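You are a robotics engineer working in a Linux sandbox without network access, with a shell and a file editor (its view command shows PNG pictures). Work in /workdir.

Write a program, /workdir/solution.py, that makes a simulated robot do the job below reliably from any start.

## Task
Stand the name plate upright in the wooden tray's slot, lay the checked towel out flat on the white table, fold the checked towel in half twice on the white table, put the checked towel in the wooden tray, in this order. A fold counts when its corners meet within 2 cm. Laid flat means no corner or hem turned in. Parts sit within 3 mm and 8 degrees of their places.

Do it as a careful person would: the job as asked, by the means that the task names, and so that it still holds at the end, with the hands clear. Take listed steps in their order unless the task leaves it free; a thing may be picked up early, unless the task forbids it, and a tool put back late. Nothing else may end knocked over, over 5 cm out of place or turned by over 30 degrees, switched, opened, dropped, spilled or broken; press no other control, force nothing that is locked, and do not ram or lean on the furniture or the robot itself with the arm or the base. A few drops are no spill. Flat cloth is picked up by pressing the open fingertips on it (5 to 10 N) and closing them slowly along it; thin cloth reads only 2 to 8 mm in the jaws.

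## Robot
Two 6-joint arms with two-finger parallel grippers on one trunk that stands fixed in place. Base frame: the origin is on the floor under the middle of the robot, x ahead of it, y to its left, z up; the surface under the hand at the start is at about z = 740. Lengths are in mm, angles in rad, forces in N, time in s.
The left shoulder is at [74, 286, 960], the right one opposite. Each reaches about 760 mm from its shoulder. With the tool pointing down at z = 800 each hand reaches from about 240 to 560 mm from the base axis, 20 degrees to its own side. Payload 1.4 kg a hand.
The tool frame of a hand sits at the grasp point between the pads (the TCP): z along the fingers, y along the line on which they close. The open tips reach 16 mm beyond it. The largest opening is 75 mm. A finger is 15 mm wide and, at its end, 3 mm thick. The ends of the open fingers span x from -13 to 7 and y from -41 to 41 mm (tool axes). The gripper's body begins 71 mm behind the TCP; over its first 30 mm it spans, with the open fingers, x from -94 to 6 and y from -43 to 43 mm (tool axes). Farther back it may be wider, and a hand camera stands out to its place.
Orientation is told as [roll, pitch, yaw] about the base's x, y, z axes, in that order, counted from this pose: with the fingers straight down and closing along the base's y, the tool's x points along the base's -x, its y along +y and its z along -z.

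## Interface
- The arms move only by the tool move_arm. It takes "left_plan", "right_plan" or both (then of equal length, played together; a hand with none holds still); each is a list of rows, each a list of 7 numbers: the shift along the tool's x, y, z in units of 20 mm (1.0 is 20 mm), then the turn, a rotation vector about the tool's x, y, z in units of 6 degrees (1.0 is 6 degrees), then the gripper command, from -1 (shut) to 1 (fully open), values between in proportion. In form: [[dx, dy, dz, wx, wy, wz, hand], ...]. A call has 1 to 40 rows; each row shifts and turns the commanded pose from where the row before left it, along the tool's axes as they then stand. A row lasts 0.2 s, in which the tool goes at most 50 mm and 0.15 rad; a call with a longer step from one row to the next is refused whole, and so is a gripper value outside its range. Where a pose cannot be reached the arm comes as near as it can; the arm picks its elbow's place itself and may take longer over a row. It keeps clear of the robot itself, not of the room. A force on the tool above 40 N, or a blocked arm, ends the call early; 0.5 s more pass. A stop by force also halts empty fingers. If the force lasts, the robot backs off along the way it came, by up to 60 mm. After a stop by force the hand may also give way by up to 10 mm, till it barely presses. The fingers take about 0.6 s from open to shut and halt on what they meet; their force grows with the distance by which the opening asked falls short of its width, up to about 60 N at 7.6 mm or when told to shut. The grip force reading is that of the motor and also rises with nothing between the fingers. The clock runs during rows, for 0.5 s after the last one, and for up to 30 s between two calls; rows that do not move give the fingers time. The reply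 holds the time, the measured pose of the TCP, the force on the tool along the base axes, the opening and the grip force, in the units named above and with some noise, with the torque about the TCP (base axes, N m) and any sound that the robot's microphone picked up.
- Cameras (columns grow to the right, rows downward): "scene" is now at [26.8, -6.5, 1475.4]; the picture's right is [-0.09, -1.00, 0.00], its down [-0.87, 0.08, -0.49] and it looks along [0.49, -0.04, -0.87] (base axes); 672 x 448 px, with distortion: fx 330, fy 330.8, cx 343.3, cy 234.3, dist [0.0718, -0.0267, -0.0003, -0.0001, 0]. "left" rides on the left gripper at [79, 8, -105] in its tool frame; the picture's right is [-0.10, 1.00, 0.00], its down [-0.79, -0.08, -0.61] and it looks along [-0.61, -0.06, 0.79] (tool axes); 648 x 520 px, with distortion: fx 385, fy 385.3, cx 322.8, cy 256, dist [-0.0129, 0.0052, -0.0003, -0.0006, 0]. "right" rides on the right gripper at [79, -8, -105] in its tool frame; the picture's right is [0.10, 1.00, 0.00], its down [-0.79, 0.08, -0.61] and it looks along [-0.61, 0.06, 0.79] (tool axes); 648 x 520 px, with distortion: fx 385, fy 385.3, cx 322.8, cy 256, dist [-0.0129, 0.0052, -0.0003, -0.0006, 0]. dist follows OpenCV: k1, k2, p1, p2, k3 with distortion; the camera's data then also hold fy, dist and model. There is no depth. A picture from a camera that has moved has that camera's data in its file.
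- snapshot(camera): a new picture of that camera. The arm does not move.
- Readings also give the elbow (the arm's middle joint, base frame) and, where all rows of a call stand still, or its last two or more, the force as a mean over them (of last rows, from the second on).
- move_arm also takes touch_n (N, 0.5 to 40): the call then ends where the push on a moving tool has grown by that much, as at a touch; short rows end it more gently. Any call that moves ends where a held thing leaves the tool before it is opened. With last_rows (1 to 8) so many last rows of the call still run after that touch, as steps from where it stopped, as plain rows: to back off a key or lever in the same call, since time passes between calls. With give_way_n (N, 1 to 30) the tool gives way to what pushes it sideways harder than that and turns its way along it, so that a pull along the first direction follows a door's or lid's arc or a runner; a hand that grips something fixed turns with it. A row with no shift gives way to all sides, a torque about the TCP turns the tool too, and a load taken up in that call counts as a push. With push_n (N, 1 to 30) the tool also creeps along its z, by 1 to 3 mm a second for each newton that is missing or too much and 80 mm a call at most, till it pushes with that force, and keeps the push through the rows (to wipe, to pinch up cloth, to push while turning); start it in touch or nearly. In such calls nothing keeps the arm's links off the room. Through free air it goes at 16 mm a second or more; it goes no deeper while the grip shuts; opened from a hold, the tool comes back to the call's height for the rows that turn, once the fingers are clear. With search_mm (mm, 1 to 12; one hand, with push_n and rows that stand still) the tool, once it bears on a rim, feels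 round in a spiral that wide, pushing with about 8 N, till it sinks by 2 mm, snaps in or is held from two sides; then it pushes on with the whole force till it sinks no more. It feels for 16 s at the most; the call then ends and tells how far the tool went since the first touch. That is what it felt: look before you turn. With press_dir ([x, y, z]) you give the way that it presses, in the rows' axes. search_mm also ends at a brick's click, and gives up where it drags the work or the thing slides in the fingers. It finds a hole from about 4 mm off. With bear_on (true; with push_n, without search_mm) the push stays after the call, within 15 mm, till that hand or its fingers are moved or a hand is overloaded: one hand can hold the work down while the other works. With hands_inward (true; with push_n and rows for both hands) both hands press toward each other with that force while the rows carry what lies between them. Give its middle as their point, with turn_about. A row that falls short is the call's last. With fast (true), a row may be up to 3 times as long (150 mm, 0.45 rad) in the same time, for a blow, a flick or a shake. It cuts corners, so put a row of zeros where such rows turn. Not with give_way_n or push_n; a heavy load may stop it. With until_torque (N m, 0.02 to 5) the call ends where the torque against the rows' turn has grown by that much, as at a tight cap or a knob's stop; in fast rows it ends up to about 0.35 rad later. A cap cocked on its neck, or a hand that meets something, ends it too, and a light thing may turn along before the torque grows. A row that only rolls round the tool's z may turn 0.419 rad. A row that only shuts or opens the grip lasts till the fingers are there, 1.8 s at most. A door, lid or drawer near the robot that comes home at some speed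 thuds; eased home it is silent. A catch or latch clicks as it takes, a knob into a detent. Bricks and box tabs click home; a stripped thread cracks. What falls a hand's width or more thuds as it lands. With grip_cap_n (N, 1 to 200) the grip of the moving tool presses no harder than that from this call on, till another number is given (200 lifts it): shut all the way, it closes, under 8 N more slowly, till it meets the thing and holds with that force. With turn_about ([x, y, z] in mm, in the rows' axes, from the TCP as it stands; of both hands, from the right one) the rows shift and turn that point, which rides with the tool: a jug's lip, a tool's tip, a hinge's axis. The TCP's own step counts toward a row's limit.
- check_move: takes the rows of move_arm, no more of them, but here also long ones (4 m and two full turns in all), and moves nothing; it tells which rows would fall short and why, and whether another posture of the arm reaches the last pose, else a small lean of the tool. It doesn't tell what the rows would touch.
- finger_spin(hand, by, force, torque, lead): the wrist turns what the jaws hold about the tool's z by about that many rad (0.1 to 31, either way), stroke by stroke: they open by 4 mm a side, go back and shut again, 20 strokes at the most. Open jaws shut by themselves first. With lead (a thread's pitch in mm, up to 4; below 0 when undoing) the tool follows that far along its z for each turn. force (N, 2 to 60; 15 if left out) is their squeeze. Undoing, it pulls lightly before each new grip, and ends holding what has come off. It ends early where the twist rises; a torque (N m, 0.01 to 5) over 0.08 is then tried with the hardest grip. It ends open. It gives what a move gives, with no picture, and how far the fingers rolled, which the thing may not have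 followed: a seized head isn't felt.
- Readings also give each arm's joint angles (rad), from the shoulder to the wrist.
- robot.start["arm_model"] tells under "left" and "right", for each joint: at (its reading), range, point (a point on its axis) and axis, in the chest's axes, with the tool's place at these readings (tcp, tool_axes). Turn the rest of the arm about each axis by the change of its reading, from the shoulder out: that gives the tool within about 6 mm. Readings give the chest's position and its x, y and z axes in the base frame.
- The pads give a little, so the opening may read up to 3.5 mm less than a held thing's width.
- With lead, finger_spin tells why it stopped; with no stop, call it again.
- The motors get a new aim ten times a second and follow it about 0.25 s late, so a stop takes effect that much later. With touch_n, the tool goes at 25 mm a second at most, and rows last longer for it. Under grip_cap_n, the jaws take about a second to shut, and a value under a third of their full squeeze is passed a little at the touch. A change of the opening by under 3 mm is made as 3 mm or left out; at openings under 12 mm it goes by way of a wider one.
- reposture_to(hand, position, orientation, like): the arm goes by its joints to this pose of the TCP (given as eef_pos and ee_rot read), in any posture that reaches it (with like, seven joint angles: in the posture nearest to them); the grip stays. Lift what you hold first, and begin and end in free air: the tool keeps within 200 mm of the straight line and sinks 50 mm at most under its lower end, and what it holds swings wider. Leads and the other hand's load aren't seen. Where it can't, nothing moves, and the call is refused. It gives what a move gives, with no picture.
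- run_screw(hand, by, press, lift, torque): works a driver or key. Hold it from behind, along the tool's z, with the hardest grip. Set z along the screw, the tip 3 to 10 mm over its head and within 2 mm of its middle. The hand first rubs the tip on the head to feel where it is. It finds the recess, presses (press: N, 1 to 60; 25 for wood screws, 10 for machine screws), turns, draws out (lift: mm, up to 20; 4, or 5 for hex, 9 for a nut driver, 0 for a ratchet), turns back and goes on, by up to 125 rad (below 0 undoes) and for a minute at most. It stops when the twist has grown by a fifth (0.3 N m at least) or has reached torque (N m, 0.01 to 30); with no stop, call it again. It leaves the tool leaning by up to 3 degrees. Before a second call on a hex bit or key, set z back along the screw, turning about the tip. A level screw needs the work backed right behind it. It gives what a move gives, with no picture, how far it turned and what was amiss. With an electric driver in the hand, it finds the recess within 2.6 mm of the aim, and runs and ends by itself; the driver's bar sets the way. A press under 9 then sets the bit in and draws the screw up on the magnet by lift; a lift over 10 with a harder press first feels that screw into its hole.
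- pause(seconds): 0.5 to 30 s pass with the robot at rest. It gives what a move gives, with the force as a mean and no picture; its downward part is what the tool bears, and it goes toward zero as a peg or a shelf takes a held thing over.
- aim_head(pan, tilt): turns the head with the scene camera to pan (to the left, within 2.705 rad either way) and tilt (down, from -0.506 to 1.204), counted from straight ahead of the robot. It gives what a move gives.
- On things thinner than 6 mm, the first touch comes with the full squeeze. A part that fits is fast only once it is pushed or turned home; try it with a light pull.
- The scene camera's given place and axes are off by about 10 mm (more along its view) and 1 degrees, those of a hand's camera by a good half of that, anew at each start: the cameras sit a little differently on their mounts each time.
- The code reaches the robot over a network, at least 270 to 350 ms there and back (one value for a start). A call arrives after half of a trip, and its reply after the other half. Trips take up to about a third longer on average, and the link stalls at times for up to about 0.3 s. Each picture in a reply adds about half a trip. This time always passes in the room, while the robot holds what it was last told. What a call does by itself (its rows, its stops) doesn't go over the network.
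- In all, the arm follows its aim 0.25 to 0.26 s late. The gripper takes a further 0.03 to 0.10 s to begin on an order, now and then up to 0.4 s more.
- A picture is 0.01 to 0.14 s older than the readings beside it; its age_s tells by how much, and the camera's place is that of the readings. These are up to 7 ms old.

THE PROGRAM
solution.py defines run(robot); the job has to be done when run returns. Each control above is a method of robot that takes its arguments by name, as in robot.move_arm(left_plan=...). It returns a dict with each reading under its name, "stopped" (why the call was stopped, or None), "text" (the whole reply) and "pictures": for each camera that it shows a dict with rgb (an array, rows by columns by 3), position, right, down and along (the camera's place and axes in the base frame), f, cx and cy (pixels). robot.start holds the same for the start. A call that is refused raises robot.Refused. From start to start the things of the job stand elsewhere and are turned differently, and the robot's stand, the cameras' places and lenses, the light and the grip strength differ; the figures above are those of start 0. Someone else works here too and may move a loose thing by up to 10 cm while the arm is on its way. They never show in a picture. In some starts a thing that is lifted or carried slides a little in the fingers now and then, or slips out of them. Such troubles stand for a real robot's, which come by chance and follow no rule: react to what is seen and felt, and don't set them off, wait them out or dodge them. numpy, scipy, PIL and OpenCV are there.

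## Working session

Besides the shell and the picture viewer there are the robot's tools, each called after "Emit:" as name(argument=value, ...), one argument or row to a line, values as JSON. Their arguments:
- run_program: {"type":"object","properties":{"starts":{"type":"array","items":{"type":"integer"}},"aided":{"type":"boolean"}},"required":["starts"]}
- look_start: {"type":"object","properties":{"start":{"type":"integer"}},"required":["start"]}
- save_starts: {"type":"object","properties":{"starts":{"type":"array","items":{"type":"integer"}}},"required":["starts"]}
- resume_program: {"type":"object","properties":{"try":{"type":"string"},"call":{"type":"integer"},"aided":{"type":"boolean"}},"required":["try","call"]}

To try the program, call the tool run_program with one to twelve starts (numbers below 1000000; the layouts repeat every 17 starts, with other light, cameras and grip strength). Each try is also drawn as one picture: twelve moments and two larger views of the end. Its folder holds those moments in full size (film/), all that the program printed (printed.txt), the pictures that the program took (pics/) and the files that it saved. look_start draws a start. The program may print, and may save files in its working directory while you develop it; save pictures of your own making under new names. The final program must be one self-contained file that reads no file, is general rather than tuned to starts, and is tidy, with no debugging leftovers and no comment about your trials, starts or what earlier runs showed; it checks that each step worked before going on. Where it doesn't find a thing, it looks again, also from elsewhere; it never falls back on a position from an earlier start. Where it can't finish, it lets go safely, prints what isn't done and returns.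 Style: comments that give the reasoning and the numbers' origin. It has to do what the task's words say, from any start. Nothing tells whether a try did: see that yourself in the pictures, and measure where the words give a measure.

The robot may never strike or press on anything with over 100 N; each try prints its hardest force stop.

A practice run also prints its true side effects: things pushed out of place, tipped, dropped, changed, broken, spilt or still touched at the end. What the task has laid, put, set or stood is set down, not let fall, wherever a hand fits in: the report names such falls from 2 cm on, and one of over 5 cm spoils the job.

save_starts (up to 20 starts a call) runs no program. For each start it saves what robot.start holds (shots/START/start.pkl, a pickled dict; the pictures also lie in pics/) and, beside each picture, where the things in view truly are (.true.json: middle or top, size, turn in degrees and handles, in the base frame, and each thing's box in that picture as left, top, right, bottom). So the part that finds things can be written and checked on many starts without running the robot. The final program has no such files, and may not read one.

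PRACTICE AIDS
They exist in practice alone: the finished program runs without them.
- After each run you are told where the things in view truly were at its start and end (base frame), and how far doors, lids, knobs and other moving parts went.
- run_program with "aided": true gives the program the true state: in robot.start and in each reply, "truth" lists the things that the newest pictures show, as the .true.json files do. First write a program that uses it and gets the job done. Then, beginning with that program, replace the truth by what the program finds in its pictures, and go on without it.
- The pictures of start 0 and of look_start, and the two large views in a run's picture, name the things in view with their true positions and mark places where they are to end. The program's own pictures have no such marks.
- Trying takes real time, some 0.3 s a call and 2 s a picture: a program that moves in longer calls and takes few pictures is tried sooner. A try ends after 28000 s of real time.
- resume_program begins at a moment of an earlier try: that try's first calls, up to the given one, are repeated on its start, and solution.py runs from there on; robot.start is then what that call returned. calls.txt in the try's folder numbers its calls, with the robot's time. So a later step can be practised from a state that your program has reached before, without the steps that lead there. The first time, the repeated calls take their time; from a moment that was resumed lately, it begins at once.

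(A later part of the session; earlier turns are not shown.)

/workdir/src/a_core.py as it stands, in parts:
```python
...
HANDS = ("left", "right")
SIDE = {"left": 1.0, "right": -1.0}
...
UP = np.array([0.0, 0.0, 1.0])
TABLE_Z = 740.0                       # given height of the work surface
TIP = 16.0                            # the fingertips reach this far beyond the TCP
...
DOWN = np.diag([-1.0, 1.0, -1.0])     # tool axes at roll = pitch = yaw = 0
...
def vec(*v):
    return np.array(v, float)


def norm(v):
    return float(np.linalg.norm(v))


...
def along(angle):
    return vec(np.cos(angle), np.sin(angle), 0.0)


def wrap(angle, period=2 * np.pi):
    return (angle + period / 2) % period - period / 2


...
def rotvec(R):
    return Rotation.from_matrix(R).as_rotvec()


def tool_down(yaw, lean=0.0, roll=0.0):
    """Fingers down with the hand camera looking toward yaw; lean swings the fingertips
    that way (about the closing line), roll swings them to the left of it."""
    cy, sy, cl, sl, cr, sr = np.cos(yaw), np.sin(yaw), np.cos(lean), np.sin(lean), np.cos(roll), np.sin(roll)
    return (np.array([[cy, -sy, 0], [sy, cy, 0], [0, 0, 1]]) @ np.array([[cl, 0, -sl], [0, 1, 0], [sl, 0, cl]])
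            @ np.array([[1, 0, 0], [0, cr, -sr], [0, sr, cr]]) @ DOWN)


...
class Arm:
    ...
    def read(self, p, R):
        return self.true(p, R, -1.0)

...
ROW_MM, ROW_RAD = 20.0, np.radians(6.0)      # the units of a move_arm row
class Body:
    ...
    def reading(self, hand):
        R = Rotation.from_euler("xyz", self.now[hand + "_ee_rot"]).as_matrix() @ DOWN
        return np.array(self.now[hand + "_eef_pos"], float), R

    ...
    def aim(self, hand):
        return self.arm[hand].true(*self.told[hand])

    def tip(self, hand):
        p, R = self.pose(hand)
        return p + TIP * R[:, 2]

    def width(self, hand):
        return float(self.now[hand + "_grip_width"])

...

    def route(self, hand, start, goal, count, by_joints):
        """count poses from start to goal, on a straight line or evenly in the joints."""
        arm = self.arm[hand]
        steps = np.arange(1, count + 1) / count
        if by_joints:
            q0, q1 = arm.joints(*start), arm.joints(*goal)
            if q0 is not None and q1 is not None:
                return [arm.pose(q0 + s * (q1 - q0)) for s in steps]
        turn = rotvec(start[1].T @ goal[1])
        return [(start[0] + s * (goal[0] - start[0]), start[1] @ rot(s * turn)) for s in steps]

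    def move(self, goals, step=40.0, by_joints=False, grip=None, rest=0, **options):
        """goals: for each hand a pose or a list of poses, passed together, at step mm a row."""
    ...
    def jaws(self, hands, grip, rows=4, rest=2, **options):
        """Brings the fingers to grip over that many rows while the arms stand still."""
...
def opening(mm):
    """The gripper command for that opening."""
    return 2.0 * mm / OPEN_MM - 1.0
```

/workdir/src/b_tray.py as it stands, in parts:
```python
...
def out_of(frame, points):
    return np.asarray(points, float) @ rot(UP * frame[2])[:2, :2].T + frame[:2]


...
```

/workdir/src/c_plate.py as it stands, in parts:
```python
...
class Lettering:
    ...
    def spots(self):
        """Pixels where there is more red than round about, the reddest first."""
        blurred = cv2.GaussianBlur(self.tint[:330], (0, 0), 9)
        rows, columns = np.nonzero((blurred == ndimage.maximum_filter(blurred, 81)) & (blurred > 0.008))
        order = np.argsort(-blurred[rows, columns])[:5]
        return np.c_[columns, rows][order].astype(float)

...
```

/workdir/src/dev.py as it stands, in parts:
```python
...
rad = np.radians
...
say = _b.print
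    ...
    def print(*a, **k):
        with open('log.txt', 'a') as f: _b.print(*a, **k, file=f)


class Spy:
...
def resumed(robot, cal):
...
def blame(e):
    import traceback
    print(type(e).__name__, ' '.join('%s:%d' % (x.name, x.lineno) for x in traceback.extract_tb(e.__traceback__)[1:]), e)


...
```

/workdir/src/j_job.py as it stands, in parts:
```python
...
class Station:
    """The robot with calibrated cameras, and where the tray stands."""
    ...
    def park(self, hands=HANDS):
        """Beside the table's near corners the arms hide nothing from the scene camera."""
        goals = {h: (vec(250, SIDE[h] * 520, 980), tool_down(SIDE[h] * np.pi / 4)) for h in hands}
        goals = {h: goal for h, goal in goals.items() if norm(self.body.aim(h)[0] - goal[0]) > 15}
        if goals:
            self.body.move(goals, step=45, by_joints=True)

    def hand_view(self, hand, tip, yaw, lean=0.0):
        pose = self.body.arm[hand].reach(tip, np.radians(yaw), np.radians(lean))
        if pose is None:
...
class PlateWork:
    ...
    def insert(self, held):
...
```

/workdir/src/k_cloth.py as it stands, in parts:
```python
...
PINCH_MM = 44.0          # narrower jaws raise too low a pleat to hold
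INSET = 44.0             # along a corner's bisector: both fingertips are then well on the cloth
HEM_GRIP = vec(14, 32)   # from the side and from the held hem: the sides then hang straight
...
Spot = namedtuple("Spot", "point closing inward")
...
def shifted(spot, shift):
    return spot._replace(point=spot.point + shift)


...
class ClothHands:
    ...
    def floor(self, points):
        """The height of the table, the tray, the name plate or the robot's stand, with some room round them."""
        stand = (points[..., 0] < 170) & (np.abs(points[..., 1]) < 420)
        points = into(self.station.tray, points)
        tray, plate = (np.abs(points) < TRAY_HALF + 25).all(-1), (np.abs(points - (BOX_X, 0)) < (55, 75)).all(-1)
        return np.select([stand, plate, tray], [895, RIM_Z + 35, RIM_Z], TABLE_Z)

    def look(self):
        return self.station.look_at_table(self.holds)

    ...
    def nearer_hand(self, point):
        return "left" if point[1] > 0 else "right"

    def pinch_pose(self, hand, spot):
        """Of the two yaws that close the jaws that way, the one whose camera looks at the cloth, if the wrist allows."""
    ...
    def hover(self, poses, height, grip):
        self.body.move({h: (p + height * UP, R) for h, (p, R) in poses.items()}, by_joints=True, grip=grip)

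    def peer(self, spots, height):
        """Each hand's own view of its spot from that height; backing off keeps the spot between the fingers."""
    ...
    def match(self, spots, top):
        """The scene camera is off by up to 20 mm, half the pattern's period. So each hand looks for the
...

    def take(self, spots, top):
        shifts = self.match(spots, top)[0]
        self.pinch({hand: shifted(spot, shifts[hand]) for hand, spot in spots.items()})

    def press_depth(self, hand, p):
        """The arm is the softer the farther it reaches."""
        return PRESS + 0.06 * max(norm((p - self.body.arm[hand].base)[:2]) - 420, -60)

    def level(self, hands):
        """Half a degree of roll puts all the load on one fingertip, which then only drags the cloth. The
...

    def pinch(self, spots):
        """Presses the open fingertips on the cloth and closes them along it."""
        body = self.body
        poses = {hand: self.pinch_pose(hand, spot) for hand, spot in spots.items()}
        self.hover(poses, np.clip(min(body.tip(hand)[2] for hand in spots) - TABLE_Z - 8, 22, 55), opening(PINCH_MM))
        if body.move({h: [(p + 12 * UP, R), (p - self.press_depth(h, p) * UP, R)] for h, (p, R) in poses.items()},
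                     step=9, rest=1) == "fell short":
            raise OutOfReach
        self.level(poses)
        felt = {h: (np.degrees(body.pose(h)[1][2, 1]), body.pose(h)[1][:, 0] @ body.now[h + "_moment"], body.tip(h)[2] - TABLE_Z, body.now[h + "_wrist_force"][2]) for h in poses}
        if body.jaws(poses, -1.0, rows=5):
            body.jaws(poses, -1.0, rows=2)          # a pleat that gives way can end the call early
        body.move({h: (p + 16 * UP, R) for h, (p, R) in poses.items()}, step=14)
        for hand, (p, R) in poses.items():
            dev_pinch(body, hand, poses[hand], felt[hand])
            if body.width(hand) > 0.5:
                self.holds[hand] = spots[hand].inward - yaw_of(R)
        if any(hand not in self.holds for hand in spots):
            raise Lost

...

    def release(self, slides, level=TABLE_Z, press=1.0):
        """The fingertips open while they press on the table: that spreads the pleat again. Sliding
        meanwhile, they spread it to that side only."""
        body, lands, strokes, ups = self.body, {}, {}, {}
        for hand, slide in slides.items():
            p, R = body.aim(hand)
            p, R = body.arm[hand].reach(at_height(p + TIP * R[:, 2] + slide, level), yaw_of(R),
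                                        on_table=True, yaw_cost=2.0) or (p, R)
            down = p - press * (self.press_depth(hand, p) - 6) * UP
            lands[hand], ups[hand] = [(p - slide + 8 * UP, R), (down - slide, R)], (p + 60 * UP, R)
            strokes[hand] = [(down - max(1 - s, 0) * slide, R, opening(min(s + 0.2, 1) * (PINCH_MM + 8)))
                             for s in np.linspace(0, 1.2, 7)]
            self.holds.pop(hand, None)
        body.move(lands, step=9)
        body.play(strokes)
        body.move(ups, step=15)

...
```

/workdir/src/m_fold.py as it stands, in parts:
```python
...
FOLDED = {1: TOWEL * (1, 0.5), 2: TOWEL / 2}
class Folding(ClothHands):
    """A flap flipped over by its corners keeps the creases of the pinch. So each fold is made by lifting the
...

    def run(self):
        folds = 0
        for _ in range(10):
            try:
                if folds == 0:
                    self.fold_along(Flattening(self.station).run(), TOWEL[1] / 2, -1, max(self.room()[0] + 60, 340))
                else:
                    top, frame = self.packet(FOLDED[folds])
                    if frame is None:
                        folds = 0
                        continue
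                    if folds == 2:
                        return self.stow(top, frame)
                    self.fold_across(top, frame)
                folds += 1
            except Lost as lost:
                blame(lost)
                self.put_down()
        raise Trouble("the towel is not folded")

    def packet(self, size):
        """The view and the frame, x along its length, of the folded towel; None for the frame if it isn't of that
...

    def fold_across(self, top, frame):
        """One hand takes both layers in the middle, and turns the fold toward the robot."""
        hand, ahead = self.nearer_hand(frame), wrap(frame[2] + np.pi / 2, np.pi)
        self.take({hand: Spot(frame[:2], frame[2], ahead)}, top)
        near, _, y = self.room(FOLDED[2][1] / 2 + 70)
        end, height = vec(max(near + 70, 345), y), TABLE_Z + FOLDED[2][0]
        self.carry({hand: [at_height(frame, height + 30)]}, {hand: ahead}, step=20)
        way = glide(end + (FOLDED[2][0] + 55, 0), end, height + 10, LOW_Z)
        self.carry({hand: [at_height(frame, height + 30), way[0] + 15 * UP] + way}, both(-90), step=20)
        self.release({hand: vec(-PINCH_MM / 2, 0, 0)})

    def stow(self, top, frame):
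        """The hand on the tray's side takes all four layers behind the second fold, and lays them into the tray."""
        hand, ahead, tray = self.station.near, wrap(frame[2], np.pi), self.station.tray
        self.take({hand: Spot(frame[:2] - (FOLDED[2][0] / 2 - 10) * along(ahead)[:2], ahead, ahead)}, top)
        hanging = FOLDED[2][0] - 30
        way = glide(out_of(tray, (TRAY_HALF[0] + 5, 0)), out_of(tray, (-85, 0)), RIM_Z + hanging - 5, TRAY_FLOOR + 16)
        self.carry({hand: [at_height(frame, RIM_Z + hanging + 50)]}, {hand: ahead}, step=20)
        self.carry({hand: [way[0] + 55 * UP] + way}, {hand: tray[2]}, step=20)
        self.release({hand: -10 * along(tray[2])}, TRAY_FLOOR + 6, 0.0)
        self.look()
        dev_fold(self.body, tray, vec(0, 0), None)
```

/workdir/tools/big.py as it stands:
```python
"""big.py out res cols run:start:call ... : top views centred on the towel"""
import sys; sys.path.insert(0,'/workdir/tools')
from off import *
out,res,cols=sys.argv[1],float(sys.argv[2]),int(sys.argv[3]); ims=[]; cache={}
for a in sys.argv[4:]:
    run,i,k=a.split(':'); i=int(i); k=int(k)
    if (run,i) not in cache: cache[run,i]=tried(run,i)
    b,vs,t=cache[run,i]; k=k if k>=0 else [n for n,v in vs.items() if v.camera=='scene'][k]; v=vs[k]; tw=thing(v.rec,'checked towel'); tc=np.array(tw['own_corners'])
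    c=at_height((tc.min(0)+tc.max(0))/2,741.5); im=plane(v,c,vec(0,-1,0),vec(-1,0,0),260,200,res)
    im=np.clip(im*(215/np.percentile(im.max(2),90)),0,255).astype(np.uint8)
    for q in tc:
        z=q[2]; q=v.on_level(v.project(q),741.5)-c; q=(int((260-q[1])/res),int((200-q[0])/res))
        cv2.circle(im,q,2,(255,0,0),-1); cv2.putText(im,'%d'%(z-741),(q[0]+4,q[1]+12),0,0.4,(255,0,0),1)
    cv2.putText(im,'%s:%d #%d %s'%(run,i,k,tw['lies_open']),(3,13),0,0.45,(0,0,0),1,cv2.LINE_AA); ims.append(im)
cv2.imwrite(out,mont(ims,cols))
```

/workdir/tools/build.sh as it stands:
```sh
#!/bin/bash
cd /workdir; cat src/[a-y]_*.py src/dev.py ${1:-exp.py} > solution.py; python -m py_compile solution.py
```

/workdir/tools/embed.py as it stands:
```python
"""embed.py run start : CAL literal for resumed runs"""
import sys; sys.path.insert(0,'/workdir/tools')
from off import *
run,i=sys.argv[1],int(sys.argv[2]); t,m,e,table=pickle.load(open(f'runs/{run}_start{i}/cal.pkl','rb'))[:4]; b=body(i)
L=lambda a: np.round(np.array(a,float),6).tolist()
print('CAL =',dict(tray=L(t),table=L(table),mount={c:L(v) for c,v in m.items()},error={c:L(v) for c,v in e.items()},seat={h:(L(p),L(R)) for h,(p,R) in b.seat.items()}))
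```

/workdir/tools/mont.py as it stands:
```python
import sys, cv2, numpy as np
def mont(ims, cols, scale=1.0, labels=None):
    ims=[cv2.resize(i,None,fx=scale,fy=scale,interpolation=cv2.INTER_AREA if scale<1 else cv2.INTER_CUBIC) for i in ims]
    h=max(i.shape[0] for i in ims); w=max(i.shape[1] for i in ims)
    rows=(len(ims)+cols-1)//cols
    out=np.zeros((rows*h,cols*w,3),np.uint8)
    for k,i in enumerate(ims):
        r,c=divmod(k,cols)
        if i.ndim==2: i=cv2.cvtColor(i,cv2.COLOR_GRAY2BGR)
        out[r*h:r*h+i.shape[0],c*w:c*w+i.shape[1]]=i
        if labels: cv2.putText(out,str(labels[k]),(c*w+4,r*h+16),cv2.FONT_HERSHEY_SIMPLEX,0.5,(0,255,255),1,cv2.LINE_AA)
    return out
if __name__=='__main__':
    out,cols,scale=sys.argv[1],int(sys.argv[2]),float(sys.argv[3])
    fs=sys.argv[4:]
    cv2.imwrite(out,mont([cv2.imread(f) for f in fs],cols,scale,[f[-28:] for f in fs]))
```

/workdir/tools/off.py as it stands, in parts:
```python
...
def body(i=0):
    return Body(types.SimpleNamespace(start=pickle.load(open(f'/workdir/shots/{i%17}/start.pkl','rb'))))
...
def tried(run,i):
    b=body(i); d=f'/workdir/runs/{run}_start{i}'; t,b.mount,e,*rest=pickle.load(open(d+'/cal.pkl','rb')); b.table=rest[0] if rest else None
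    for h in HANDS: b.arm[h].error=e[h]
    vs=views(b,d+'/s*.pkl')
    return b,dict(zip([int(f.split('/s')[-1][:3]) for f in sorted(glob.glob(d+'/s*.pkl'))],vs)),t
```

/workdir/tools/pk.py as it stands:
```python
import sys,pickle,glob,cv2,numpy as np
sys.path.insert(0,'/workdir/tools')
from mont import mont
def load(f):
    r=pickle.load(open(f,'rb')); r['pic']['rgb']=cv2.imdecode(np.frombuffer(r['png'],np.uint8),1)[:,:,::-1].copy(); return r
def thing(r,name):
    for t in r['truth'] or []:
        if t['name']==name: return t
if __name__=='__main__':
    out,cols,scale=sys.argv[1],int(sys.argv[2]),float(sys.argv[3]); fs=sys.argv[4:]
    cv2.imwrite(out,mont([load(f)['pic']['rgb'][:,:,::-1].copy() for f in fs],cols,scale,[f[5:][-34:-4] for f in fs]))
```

View /workdir/tmp/v.png

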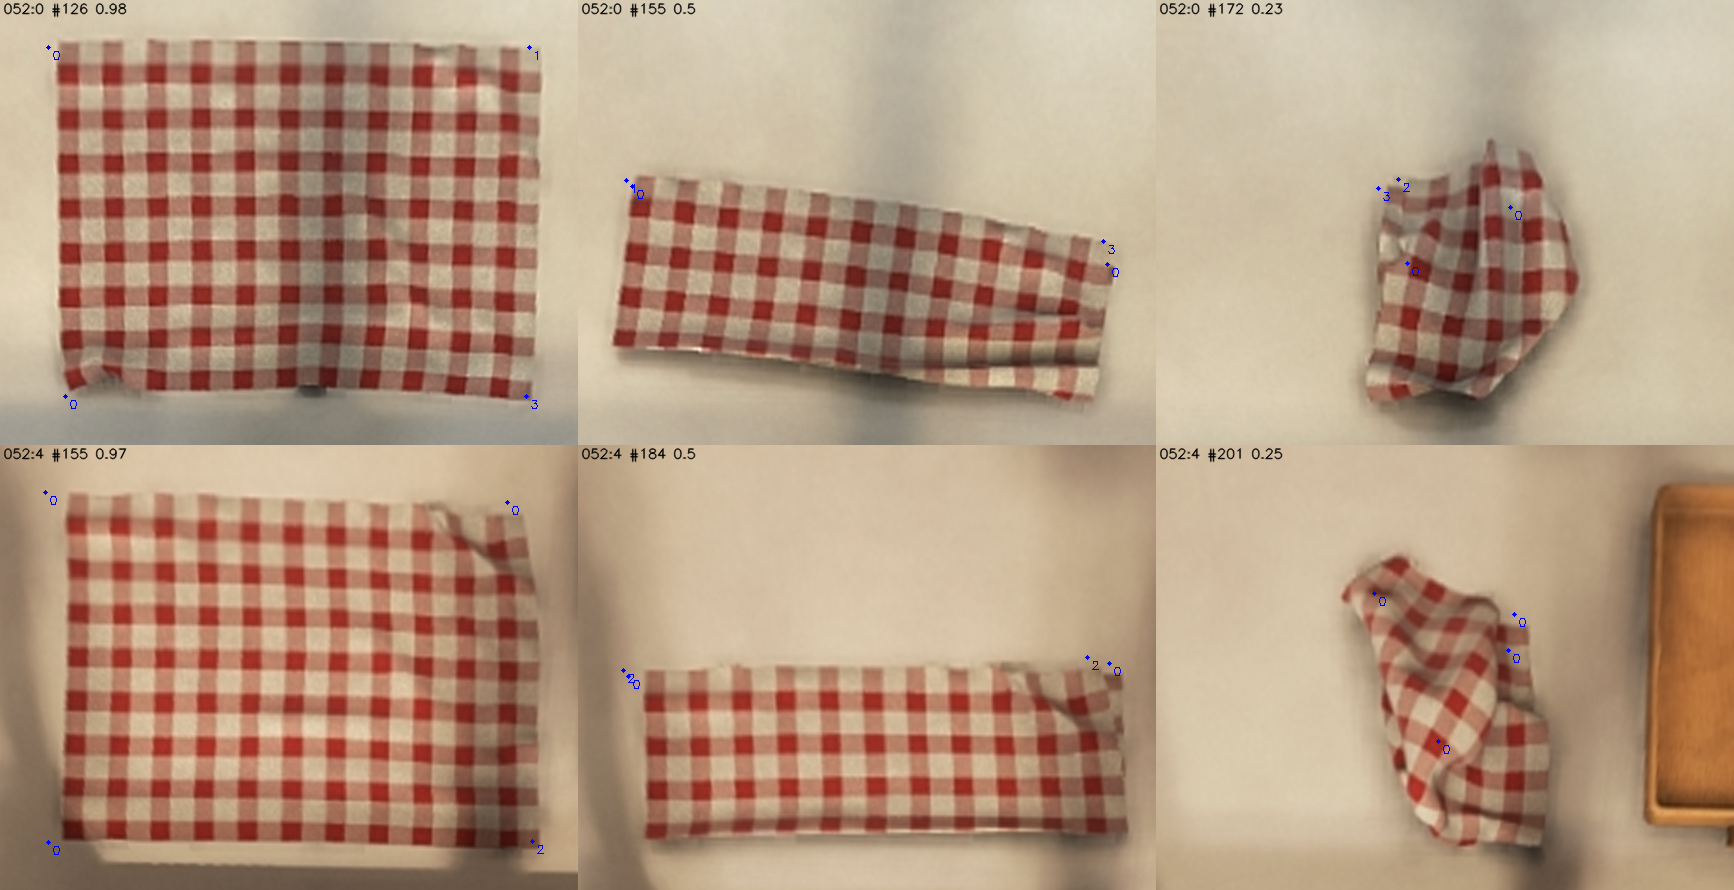

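```bash
cd /workdir && sed -n 70,82p runs/052_start2/calls.txt | cut -c1-330; grep -n -i 'short\|stopp' runs/052_start*/calls.txt | cut -c1-200 | head -20; python - <<'E'
import sys; sys.path.insert(0,'tools')
from pk import *
for n in ('060_scene','074_scene','080_scene','097_scene'):
    s=load('runs/052_start2/s%s.pkl'%n)['state']; print(n,s['left_eef_pos'],s['right_eef_pos'],s['right_ee_rot'], list(s.keys()) if n=='060_scene' else '')
E
```

```text
70 166.3 s move_arm
71 167.3 s move_arm
72 168.3 s move_arm
73 175.5 s move_arm
74 175.8 s snapshot
75 178.1 s move_arm
76 180.3 s move_arm
77 182.7 s move_arm
78 184.5 s move_arm
79 187.3 s move_arm
80 187.6 s snapshot
81 192.7 s move_arm
82 193.0 s snapshot
060_scene [394.1, 249.2, 927.7] [247.5, -518.3, 978.2] [0.005, 0.012, -0.836] ['stopped', 'time', 'left_eef_pos', 'left_ee_rot', 'left_wrist_force', 'left_moment', 'left_grip_width', 'left_grip_force', 'left_joint angles', 'left_elbow', 'right_eef_pos', 'right_ee_rot', 'right_wrist_force', 'right_moment', 'right_grip_width', 'right_grip_force', 'right_joint angles', 'right_elbow', "left joints allow a turn about the tool's z of", 'chest position', 'chest axes', 'head pan, tilt']
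074_scene [291.0, 162.8, 801.2] [289.1, -159.8, 800.7] [0.037, 0.012, -0.049] 
080_scene [246.4, 516.0, 994.0] [246.1, -528.4, 985.2] [0.054, 0.053, -0.845] 
097_scene [248.4, 517.4, 993.1] [248.1, -530.4, 983.4] [0.056, 0.061, -0.834] 
```

```bash
cd /workdir
cat > exp.py <<'E'
def run(robot):
    r=Spy(robot,False); s=Station(r); b=s.body
    def rows(h,poses):
        out=[]; p0,R0=b.told[h]
        for p,R in poses:
            out.append([float(v) for v in np.r_[R0.T@(p-p0)/ROW_MM, rotvec(R0.T@R)/ROW_RAD,-1]]); p0,R0=p,R
        return out
    def pose(h,x,y,z,yaw,lean):
        R=tool_down(rad(yaw)*-SIDE[h],rad(lean)); return vec(x,y,z)-TIP*R[:,2],R
    b.move({h:pose(h,420,SIDE[h]*200,900,90,0) for h in HANDS},by_joints=True,grip=-1.0)
    import re
    first=True
    for yaws,lean in (((90,90),0),((90,90),15),((90,90),25),((90,90),35),((45,45),0),((45,45),25),((0,0),0),((90,-90),0)):
        line='%s lean %d:'%(yaws,lean)
        for x,z in ((420,900),(300,760),(550,760),(250,1045),(200,1045)):
            spans=list(range(320,59,-20))
            plan={h+'_plan':rows(h,[pose(h,x,SIDE[h]*sp/2,z,yw,lean) for sp in spans]) for h,yw in zip(HANDS,yaws)}
            t=r.check_move(**plan)['text']
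            if first: say(t); first=False
            m=re.findall(r'rows? (\d+)',t)
            line+=' (%d,%d) %s'%(x,z,spans[min(map(int,m))-1] if m else 'ok')
        say(line)
    b.move({h:pose(h,420,SIDE[h]*100,900,90,0) for h in HANDS},step=10); say(b.now['text']); say({h:b.tip(h) for h in HANDS})
    t=b.now['time']
    for h in HANDS:
        R=tool_down(SIDE[h]*np.pi/4)
        q=r.reposture_to(hand=h,position=[250,SIDE[h]*520,980],orientation=[0,0,SIDE[h]*np.pi/4]); say(q['time']-t,q[h+'_eef_pos'],q[h+'_ee_rot'],q[h+'_joint angles']); t=q['time']
    for h in HANDS:
        q=r.reposture_to(hand=h,position=[250,SIDE[h]*520,990],orientation=[0,0,SIDE[h]*np.pi/4]); say(q['time']-t,q[h+'_eef_pos'],q[h+'_ee_rot']); t=q['time']
E
tools/build.sh
```

```text
(no output)
```

Emit:
run_program(
  starts=[0],
  aided=true,
)

```text
start 0: the program ran to its end; ended at 26 s after 46 calls; force stops 0; side effects: none; picture: runs/053_start0/film.png
truly, at the start (base frame, mm): name plate middle [210.0, -448.0, 768.0], turned -102.0 degrees; checked towel middle [447.0, 238.0, 759.0], its own corners [[408.0, 245.0, 741.0], [339.0, 164.0, 770.0], [445.0, 144.0, 741.0], [608.0, 287.0, 741.0]], 30% lying open; white table top [480.0, -55.0, 740.0], turned -90.0 degrees; linen tray top [470.0, -420.0, 746.0], turned -90.0 degrees; wooden tray middle [461.0, -420.0, 755.0], turned -90.0 degrees
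truly, at the end (base frame, mm): name plate middle [210.0, -448.0, 768.0], turned -102.0 degrees; checked towel middle [447.0, 238.0, 759.0], its own corners [[408.0, 245.0, 741.0], [339.0, 164.0, 770.0], [445.0, 144.0, 741.0], [608.0, 287.0, 741.0]], 30% lying open; white table top [480.0, -55.0, 740.0], turned -90.0 degrees; linen tray top [470.0, -420.0, 746.0], turned -90.0 degrees; wooden tray middle [461.0, -420.0, 755.0], turned -90.0 degrees
every row is in reach
(90, 90) lean 0: (420,900) ok (300,760) ok (550,760) 240 (250,1045) 320 (200,1045) 320
(90, 90) lean 15: (420,900) ok (300,760) ok (550,760) 120 (250,1045) 160 (200,1045) ok
(90, 90) lean 25: (420,900) ok (300,760) 80 (550,760) ok (250,1045) ok (200,1045) 100
(90, 90) lean 35: (420,900) ok (300,760) ok (550,760) ok (250,1045) ok (200,1045) ok
(45, 45) lean 0: (420,900) 200 (300,760) 220 (550,760) 320 (250,1045) 320 (200,1045) 320
(45, 45) lean 25: (420,900) ok (300,760) ok (550,760) ok (250,1045) 120 (200,1045) ok
(0, 0) lean 0: (420,900) 140 (300,760) ok (550,760) 320 (250,1045) 320 (200,1045) 320
(90, -90) lean 0: (420,900) 100 (300,760) 240 (550,760) 240 (250,1045) 320 (200,1045) 320
time: 19.5
left_eef_pos: [419.2, 126.7, 914.9]
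left_ee_rot: [-0.003, 0.0, -1.571]
left_wrist_force: [1.9, -0.4, 0.9]
left_moment: [-0.02, -0.02, 0.05]
left_grip_width: 0.0
left_grip_force: 45.6
left_joint angles: [0.543, 0.6, 0.0, 1.3, 1.244, 1.569, -1.028]
left_elbow: [205.1, 212.1, 1177.9]
right_eef_pos: [419.6, -126.8, 915.9]
right_ee_rot: [0.003, 0.002, 1.574]
right_wrist_force: [1.5, 0.8, -0.2]
right_moment: [0.0, 0.01, -0.01]
right_grip_width: 0.0
right_grip_force: 45.6
right_joint angles: [0.543, 0.604, 0.0, 1.292, 1.25, 1.569, -1.03]
right_elbow: [205.1, -211.8, 1177.0]
left joints allow a turn about the tool's z of: [0.873, -3.142]
right joints allow a turn about the tool's z of: [3.142, -0.873]
chest position: [0.1, 0.1, 959.9]
chest axes: [[1.0, 0.0, 0.0], [0.0, 1.0, 0.0], [0.0, 0.0, 1.0]]
head pan, tilt: [-0.089, 1.061]
stops so far: 1
stopped in row 10 (left hand): the arm was blocked (arm near the other arm); the commanded pose is now the measured one
{'left': array([419.2, 126.7, 898.9]), 'right': array([ 419.6, -126.8,  899.9])}
1.8999999999999986 [251.9, 521.8, 978.3] [0.003, -0.002, 0.78] [-0.845, 0.248, 0.0, 1.553, 1.34, 1.574, -0.066]
2.0 [252.4, -521.9, 978.9] [-0.01, 0.0, -0.779] [-0.841, 0.25, 0.0, 1.55, 1.342, 1.581, -0.063]
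1.0 [250.2, 520.2, 987.0] [0.002, 0.007, 0.782]
1.1000000000000014 [249.9, -518.9, 986.9] [-0.01, 0.01, -0.78]
```

```bash
cd /workdir && cat > exp.py <<'E'
def run(robot):
    r=Spy(robot,False); s=Station(r); b=s.body
    def pose(h,x,y,z,yaw,lean):
        R=tool_down(rad(yaw)*-SIDE[h],rad(lean)); return vec(x,y,z)-TIP*R[:,2],R
    def tail(): return [l[:110] for l in b.now['text'].split('\n') if not l.startswith(('time','left','right','chest','head','stops'))], b.now['stopped'] and b.now['stopped'][:12]
    for yaws,lean,x,z in (((90,90),15,420,900),((90,90),25,420,900),((90,90),35,420,900),((90,90),25,300,800),((90,90),25,520,820),((90,90),25,250,1045),((90,90),0,200,1045),((45,45),0,420,900),((45,45),25,420,900),((0,0),0,420,900),((90,-90),0,420,900),((90,-90),-25,420,900)):
        ls=(lean,lean) if lean>=0 else (-lean,lean)
        b.move({h:pose(h,x,SIDE[h]*190,z,yw,l) for h,yw,l in zip(HANDS,yaws,ls)},by_joints=True,grip=-1.0); t0=tail()
        b.move({h:pose(h,x,SIDE[h]*30,z,yw,l) for h,yw,l in zip(HANDS,yaws,ls)},step=10)
        say(yaws,lean,x,z,'span %.0f'%norm(b.tip('left')-b.tip('right')),t0 if t0[0] else '',tail())
    b.move({h:pose(h,420,SIDE[h]*250,900,0,0) for h in HANDS},by_joints=True)
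    b.move({'left':pose('left',600,250,900,0,0)},step=10); say(b.tip('left'),tail())
    b.move({'left':pose('left',420,250,900,0,0)},step=30); say(b.tip('left'),tail())
    b.move({'left':pose('left',200,250,800,0,0)},step=10); say(b.tip('left'),tail())
E
tools/build.sh
```

```text
(no output)
```

Emit:
run_program(
  starts=[0],
  aided=true,
)

```text
start 0: the program ran to its end; ended at 82 s after 28 calls; force stops 0; side effects: none; picture: runs/054_start0/film.png
truly, at the start (base frame, mm): name plate middle [210.0, -448.0, 768.0], turned -102.0 degrees; checked towel middle [447.0, 238.0, 759.0], its own corners [[408.0, 245.0, 741.0], [339.0, 164.0, 770.0], [445.0, 144.0, 741.0], [608.0, 287.0, 741.0]], 30% lying open; white table top [480.0, -55.0, 740.0], turned -90.0 degrees; linen tray top [470.0, -420.0, 746.0], turned -90.0 degrees; wooden tray middle [461.0, -420.0, 755.0], turned -90.0 degrees
truly, at the end (base frame, mm): checked towel middle [447.0, 238.0, 759.0], its own corners [[408.0, 245.0, 741.0], [339.0, 164.0, 770.0], [445.0, 144.0, 741.0], [608.0, 287.0, 741.0]], 30% lying open; white table top [480.0, -55.0, 740.0], turned -90.0 degrees; linen tray top [470.0, -420.0, 746.0], turned -90.0 degrees; wooden tray middle [461.0, -420.0, 755.0], turned -90.0 degrees
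(90, 90) 15 420 900 span 161  (['stopped in row 13 (left hand): the arm was blocked (arm near the other arm); the commanded pose is now the mea'], 'stopped in r')
(90, 90) 25 420 900 span 115  ([], None)
(90, 90) 35 420 900 span 75  ([], None)
(90, 90) 25 300 800 span 111  (['stopped in row 17 (left hand): the arm was blocked (arm near the other arm); the commanded pose is now the mea'], 'stopped in r')
(90, 90) 25 520 820 span 109  ([], None)
(90, 90) 25 250 1045 span 118  (['stopped in row 16 (left hand): the arm was blocked (arm near the other arm); the commanded pose is now the mea'], 'stopped in r')
(90, 90) 0 200 1045 span 238  ([], None)
(45, 45) 0 420 900 span 207  ([], None)
(45, 45) 25 420 900 span 115  (['stopped in row 16 (left hand): the arm was blocked (arm near the other arm); the commanded pose is now the mea'], 'stopped in r')
(0, 0) 0 420 900 span 142  ([], None)
(90, -90) 0 420 900 span 185  ([], None)
(90, -90) -25 420 900 span 64  ([], None)
[508.6 235.7 899.6] ([], None)
[424.4 251.6 896.5] ([], None)
[219.1 253.4 804.6] ([], None)
```

```bash
cd /workdir && cat > tmp/a.py <<'E'
import sys; sys.path.insert(0,'tools')
from off import *
for i in (0,1,3,4,6,8,11,13):
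    b,vs,t=tried('052',i); line=[]
    for k,v in vs.items():
        if v.camera!='scene' or k<48: continue
        b.now=v.rec['state']; e=[]
        for h in HANDS:
            p,R=b.pose(h); d=norm(p-vec(250,SIDE[h]*520,980)); a=np.degrees(norm(rotvec(R.T@tool_down(SIDE[h]*np.pi/4))))
            e.append('%d/%.1f'%(d,a) if d<80 else '-')
        if e!=['-','-']: line.append('#%d %s'%(k,','.join(e)))
    print(i,' '.join(line))
E
python tmp/a.py
```

```text
0 #48 5/0.5,4/1.2 #49 5/0.5,4/1.2 #60 -,3/1.1 #78 17/2.9,14/2.3 #98 17/2.8,18/2.6 #126 19/2.9,16/2.5 #155 15/2.9,16/2.6 #172 16/2.8,15/2.7 #173 16/2.8,15/2.7 #181 -,15/2.6 #188 -,4/0.2 #200 10/0.7,3/1.2 #218 6/0.4,4/1.2 #230 -,4/1.1
1 #49 5/1.2,8/3.2 #50 5/1.2,8/3.2 #61 -,8/3.2 #68 -,21/0.4 #83 3/0.6,2/2.7 #92 -,3/2.8 #114 22/3.4,17/3.0 #134 21/3.0,20/2.9 #168 7/1.6,8/1.4 #189 5/1.4,9/1.2 #205 4/0.7,9/1.1 #239 1/0.6,10/6.8 #262 5/0.8,6/1.1
3 #48 5/0.5,5/0.8 #49 5/0.5,5/0.8 #59 -,4/0.7 #78 2/0.5,4/0.5 #99 2/0.2,2/0.7 #108 -,2/0.5 #135 5/0.5,2/0.4 #142 3/1.7,1/0.6 #156 5/1.2,1/0.6 #168 -,1/0.6 #187 1/0.4,2/0.3 #200 -,2/0.1 #225 1/0.6,5/0.4
4 #48 6/0.9,4/0.3 #49 6/0.9,4/0.3 #60 -,3/0.2 #81 2/0.6,6/0.6 #92 -,4/0.3 #134 2/0.3,3/0.9 #155 1/0.7,5/0.5 #184 3/0.4,5/0.8 #201 4/0.6,4/0.6 #202 4/0.6,4/0.6 #212 -,4/0.6
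6 #49 4/0.4,7/1.3 #50 4/0.4,7/1.3 #61 -,5/1.1 #79 8/2.0,9/1.9 #101 0/1.0,5/0.7 #115 -,4/0.7 #138 0/0.7,7/0.7 #147 -,7/0.5 #175 -,5/0.6 #210 0/0.7,7/0.7 #232 2/0.5,5/0.8 #254 2/0.9,3/0.9
8 #48 6/1.1,3/1.6 #49 6/1.1,3/1.6 #60 -,3/1.7 #80 16/4.6,12/3.6 #89 6/0.9,13/3.5 #99 -,14/3.4 #120 10/1.4,13/0.5 #129 -,13/0.4 #138 -,13/0.2 #160 8/1.4,14/0.2 #169 -,14/0.2 #190 8/1.3,15/0.3 #199 -,15/0.4
11 #48 3/0.6,4/0.8 #49 3/0.6,4/0.8 #59 -,4/0.8 #79 3/0.2,4/0.4 #89 1/0.1,4/0.3 #101 -,3/0.2 #124 1/0.5,5/0.5 #138 -,4/0.2 #161 0/0.7,6/0.4 #171 -,5/0.4 #191 1/0.1,4/0.4 #215 3/0.2,3/0.7
13 #48 2/0.2,6/1.2 #49 2/0.2,6/1.2 #59 -,6/1.2 #82 2/0.3,13/5.0 #94 -,15/5.0 #119 3/0.7,13/5.0 #120 3/0.7,13/5.0 #130 1/0.5,14/5.0 #150 22/3.8,8/1.1 #166 20/3.6,6/0.9 #177 -,6/0.8 #198 3/0.5,6/0.8 #220 3/1.4,4/1.5 #243 0/0.4,2/1.1
```

```bash
cd /workdir && python - <<'E'
def sub(f,a,b):
    s=open(f).read(); assert s.count(a)==1,(f,a,s.count(a)); open(f,'w').write(s.replace(a,b))
sub('src/a_core.py','''    def route(self, hand, start''','''    def settle(self, hands):
        """For hands in free air. A row that falls a little short ends its call unnoticed, and all later
        rows are off by as much; friction alone leaves 7 mm and 1.2 degrees. An absolute move sets that right."""
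        for hand in hands:
            (p, R), (aim, axes) = self.reading(hand), self.told[hand]
            if norm(p - aim) > 9 or norm(rotvec(R.T @ axes)) > 0.025:
                print("  settle", hand[0], "%.0f %.1f" % (norm(p - aim), np.degrees(norm(rotvec(R.T @ axes)))))
                try:
                    self.now = self.robot.reposture_to(
                        hand=hand, position=aim.tolist(), like=list(self.now[hand + "_joint angles"]),
                        orientation=Rotation.from_matrix(axes @ DOWN).as_euler("xyz").tolist())
                except self.robot.Refused:
                    self.told[hand] = p, R

    def route(self, hand, start''')
sub('src/j_job.py','''            self.body.move(goals, step=45, by_joints=True)

    def hand_view''','''            self.body.move(goals, step=45, by_joints=True)
            self.body.settle(goals)

    def hand_view''')
sub('src/k_cloth.py','''by_joints=True, grip=grip)
''','''by_joints=True, grip=grip)
        self.body.settle(poses)
''')
E
python tools/embed.py 052 4 > tmp/cal52_4.py
cat > tmp/e.py <<'E'
def run(robot):
    r,s=resumed(robot,CAL); f=Folding(s); b=s.body
    top,frame=f.packet(FOLDED[1])
    frame=vec(frame[0],frame[1],wrap(frame[2]+np.pi/2,np.pi)-np.pi/2)
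    def test(u,v,mm,press,rows):
        pt=out_of(frame,(u,v))+(-6,10); h=f.nearer_hand(pt-(0,60)); spot=Spot(pt,frame[2],frame[2]+np.pi/2)
        p,R=f.pinch_pose(h,spot)
        f.hover({h:(p,R)},35,opening(mm))
        b.move({h:[(p+12*UP,R),(p-press*UP,R)]},step=9,rest=1); f.level([h])
        F=b.now[h+'_wrist_force'][2]
        if b.jaws([h],-1.0,rows=rows): b.jaws([h],-1.0,rows=2)
        w0=b.width(h)
        b.move({h:(p+16*UP,R)},step=14); w=b.width(h)
        say(h[0],u,v,'mm',mm,'press',press,'rows',rows,'F %.0f'%F,'w',w0,w)
        b.move({h:(p-10*UP,R)},step=9); b.jaws([h],opening(mm+6) if mm<69 else 1.0,rows=5,rest=0); b.move({h:(p+60*UP,R)},step=15)
        return h
    last=None
    for u,v,mm,press,rows in ((-150,0,44,30,5),(-55,0,60,16,6),(55,0,75,16,7),(150,0,60,30,6)):
        if last and u>0 and last=='left': s.park(['left'])
        last=test(u,v,mm,press,rows)
    f.look()
    for u,v,mm,press,rows in ((-110,45,75,30,7),(-110,-45,44,16,2),(0,45,44,16,14),(0,-45,60,24,12),(110,45,75,24,3),(110,-45,60,24,6)):
        if last and u>0 and last=='left': s.park(['left'])
        last=test(u,v,mm,press,rows)
    f.look()
E
cat tmp/cal52_4.py tmp/e.py > exp.py; tools/build.sh
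```

```text
(no output)
```

Emit:
resume_program(
  try="052_start4",
  call=184,
  aided=true,
)

```text
start 4: the program ran to its end; ended at 760 s after 100 calls; force stops 0; side effects: none; picture: runs/055_start4/film.png
truly, at the start (base frame, mm): name plate middle [249.0, -356.0, 768.0], turned -122.0 degrees; checked towel middle [447.0, 388.0, 759.0], its own corners [[408.0, 395.0, 741.0], [339.0, 314.0, 770.0], [445.0, 294.0, 741.0], [608.0, 437.0, 741.0]], 30% lying open; white table top [480.0, 95.0, 740.0], turned -90.0 degrees; linen tray top [470.0, -270.0, 746.0], turned -90.0 degrees; wooden tray middle [461.0, -270.0, 755.0], turned -90.0 degrees
truly, at the end (base frame, mm): name plate middle [249.0, -356.0, 768.0], turned -122.0 degrees; checked towel middle [419.0, 135.0, 744.0], its own corners [[493.0, -63.0, 741.0], [492.0, -43.0, 745.0], [492.0, 338.0, 743.0], [492.0, 338.0, 741.0]], 47% lying open; white table top [480.0, 95.0, 740.0], turned -90.0 degrees; linen tray top [470.0, -271.0, 746.0], turned -90.0 degrees; wooden tray middle [461.0, -271.0, 755.0], turned -90.0 degrees
l -150 0 mm 44 press 30 rows 5 F 16 w 7.5 2.0
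l -55 0 mm 60 press 16 rows 6 F 9 w 9.0 8.7
r 55 0 mm 75 press 16 rows 7 F 5 w 3.5 3.5
r 150 0 mm 60 press 30 rows 6 F 10 w 3.2 3.2
l -110 45 mm 75 press 30 rows 7 F 13 w 4.6 4.3
l -110 -45 mm 44 press 16 rows 2 F 11 w 4.9 4.6
l 0 45 mm 44 press 16 rows 14 F 6 w 3.5 3.5
l 0 -45 mm 60 press 24 rows 12 F 14 w 3.5 3.5
r 110 45 mm 75 press 24 rows 3 F 10 w 6.4 6.1
r 110 -45 mm 60 press 24 rows 6 F 12 w 8.7 8.4
```

```bash
cd /workdir && python - <<'E'
def sub(f,a,b):
    s=open(f).read(); assert s.count(a)==1,(f,a,s.count(a)); open(f,'w').write(s.replace(a,b))
f='src/k_cloth.py'
sub(f,'''INSET = 44.0 ''','''LAYERS_MM = 60.0         # and so wide, they raise the layers underneath too
INSET = 44.0 ''')
sub(f,'''    def take(self, spots, top):
        shifts = self.match(spots, top)[0]
        self.pinch({hand: shifted(spot, shifts[hand]) for hand, spot in spots.items()})''','''    def take(self, spots, top, jaws=PINCH_MM):
        shifts = self.match(spots, top)[0]
        self.pinch({hand: shifted(spot, shifts[hand]) for hand, spot in spots.items()}, jaws)''')
sub(f,'''    def pinch(self, spots):''','''    def pinch(self, spots, jaws=PINCH_MM):''')
sub(f,'''22, 55), opening(PINCH_MM))
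        if body.move({h: [(p + 12 * UP, R), (p - self.press_depth(h, p) * UP, R)] for h, (p, R) in poses.items()},''','''22, 55), opening(jaws))
        if body.move({h: [(p + 12 * UP, R), (p - (self.press_depth(h, p) + 0.4 * (jaws - PINCH_MM)) * UP, R)] for h, (p, R) in poses.items()},''')
sub(f,'''body.jaws(poses, -1.0, rows=5):''','''body.jaws(poses, -1.0, rows=round(jaws / 8)):''')
sub(f,'''    def release(self, slides, level=TABLE_Z, press=1.0):''','''    def release(self, slides, level=TABLE_Z, press=1.0, jaws=PINCH_MM):''')
sub(f,'''(PINCH_MM + 8)))''','''(jaws + 8)))''')
f='src/m_fold.py'
sub(f,'''        self.take({hand: Spot(frame[:2], frame[2], ahead)}, top)''','''        self.take_layers(hand, Spot(frame[:2], frame[2], ahead), top)''')
sub(f,'''        self.release({hand: vec(-PINCH_MM / 2, 0, 0)})''','''        self.release({hand: vec(-LAYERS_MM / 2, 0, 0)}, jaws=LAYERS_MM)''')
sub(f,'''self.take({hand: Spot(frame[:2] - (FOLDED[2][0] / 2 - 10) * along(ahead)[:2], ahead, ahead)}, top)''','''self.take_layers(hand, Spot(frame[:2] - (FOLDED[2][0] / 2 - 12) * along(ahead)[:2], ahead, ahead), top)''')
sub(f,'''    def fold_across(self''','''    def take_layers(self, hand, spot, top):
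        """A single layer reads 2.6 mm at the most in the jaws."""
        self.take({hand: spot}, top, LAYERS_MM)
        if self.body.width(hand) < 2.75:
            self.release({hand: np.zeros(3)}, jaws=LAYERS_MM)
            raise Lost

    def fold_across(self''')
sub(f,'''    def run(self):
        folds = 0
''','''    def run(self, folds=0):
''')
E
cat > tmp/e.py <<'E'
def run(robot):
    r,s=resumed(robot,CAL); f=Folding(s); b=s.body
    try:
        top,frame=f.packet(FOLDED[1]); f.fold_across(top,frame)
        top,frame=f.packet(FOLDED[2])
        if frame is None: return
        f.stow(top,frame)
    except Exception as e: blame(e); say(repr(e))
E
cat tmp/cal52_4.py tmp/e.py > exp.py; tools/build.sh
```

```text
(no output)
```

Emit:
resume_program(
  try="052_start4",
  call=184,
  aided=true,
)

```text
start 4: the program ran to its end; ended at 537 s after 38 calls; force stops 0; side effects: none; picture: runs/056_start4/film.png
truly, at the start (base frame, mm): name plate middle [249.0, -356.0, 768.0], turned -122.0 degrees; checked towel middle [447.0, 388.0, 759.0], its own corners [[408.0, 395.0, 741.0], [339.0, 314.0, 770.0], [445.0, 294.0, 741.0], [608.0, 437.0, 741.0]], 30% lying open; white table top [480.0, 95.0, 740.0], turned -90.0 degrees; linen tray top [470.0, -270.0, 746.0], turned -90.0 degrees; wooden tray middle [461.0, -270.0, 755.0], turned -90.0 degrees
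truly, at the end (base frame, mm): name plate middle [249.0, -356.0, 768.0], turned -122.0 degrees; checked towel middle [464.0, -274.0, 756.0], its own corners [[579.0, -325.0, 747.0], [543.0, -286.0, 747.0], [579.0, -355.0, 747.0], [581.0, -330.0, 749.0]], 26% lying open; white table top [480.0, 95.0, 740.0], turned -90.0 degrees; linen tray top [470.0, -271.0, 746.0], turned -90.0 degrees; wooden tray middle [461.0, -271.0, 755.0], turned -90.0 degrees
```

```bash
cd /workdir; cat runs/056_start4/log.txt; ls runs/056_start4
```

```text
#2 t436 FOLD [424.  98.] -89.0 [438. 159.] 44 true 204,79,0 184,83,2 -231,75,2 -228,71,0 gaps [20, 5, 433, 416, 436, 413]
   offset [0. 6.] 0.96 240
   offset [2. 6.] 0.97 70
   level l -0.27
   level l -0.17
   level l -0.08
#12 l 426,103 y0 w3.2 c1 d187 r0.4 M-0.08 z2 F8
#20 t482 FOLD [451.   3.] 181.0 [230. 162.] 23 true -106,55,0 -58,31,0 -117,62,0 -116,48,0 gaps [53, 14, 12, 66, 13, 60]
   offset [-2. 16.] 0.87 240
   offset [-10.  14.] 0.91 70
   level r 0.13
   level r 0.09
   level r -0.22
#31 r 343,15 y90 w3.8 c1 d154 r-3.0 M-0.23 z2 F10
#38 t536 FOLD [ 457. -279.] -2.0 [0. 0.] None true 123,-43,6 86,-5,6 124,-73,6 125,-48,8 gaps [53, 25, 5, 77, 30, 58]
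cal.pkl
calls.txt
film
film.png
log.txt
pics
printed.txt
s002_scene.pkl
s004_left.pkl
s006_left.pkl
s020_scene.pkl
s022_right.pkl
s024_right.pkl
s038_scene.pkl
solution.py
```

```bash
cd /workdir && python tools/big.py tmp/a.png 0.8 2 056:4:20 056:4:38 && python tools/pk.py tmp/b.png 2 1.0 runs/056_start4/s022_right.pkl runs/056_start4/s024_right.pkl && python - <<'E'
import cv2,numpy as np
a=cv2.imread('tmp/a.png'); b=cv2.imread('tmp/b.png'); w=max(a.shape[1],b.shape[1])
f=cv2.imread('runs/056_start4/film.png')[:600]
cv2.imwrite('tmp/v.png',np.vstack([cv2.copyMakeBorder(x,0,0,0,w-x.shape[1],0) for x in (a,b,f)]))
E
```

```text
(no output)
```

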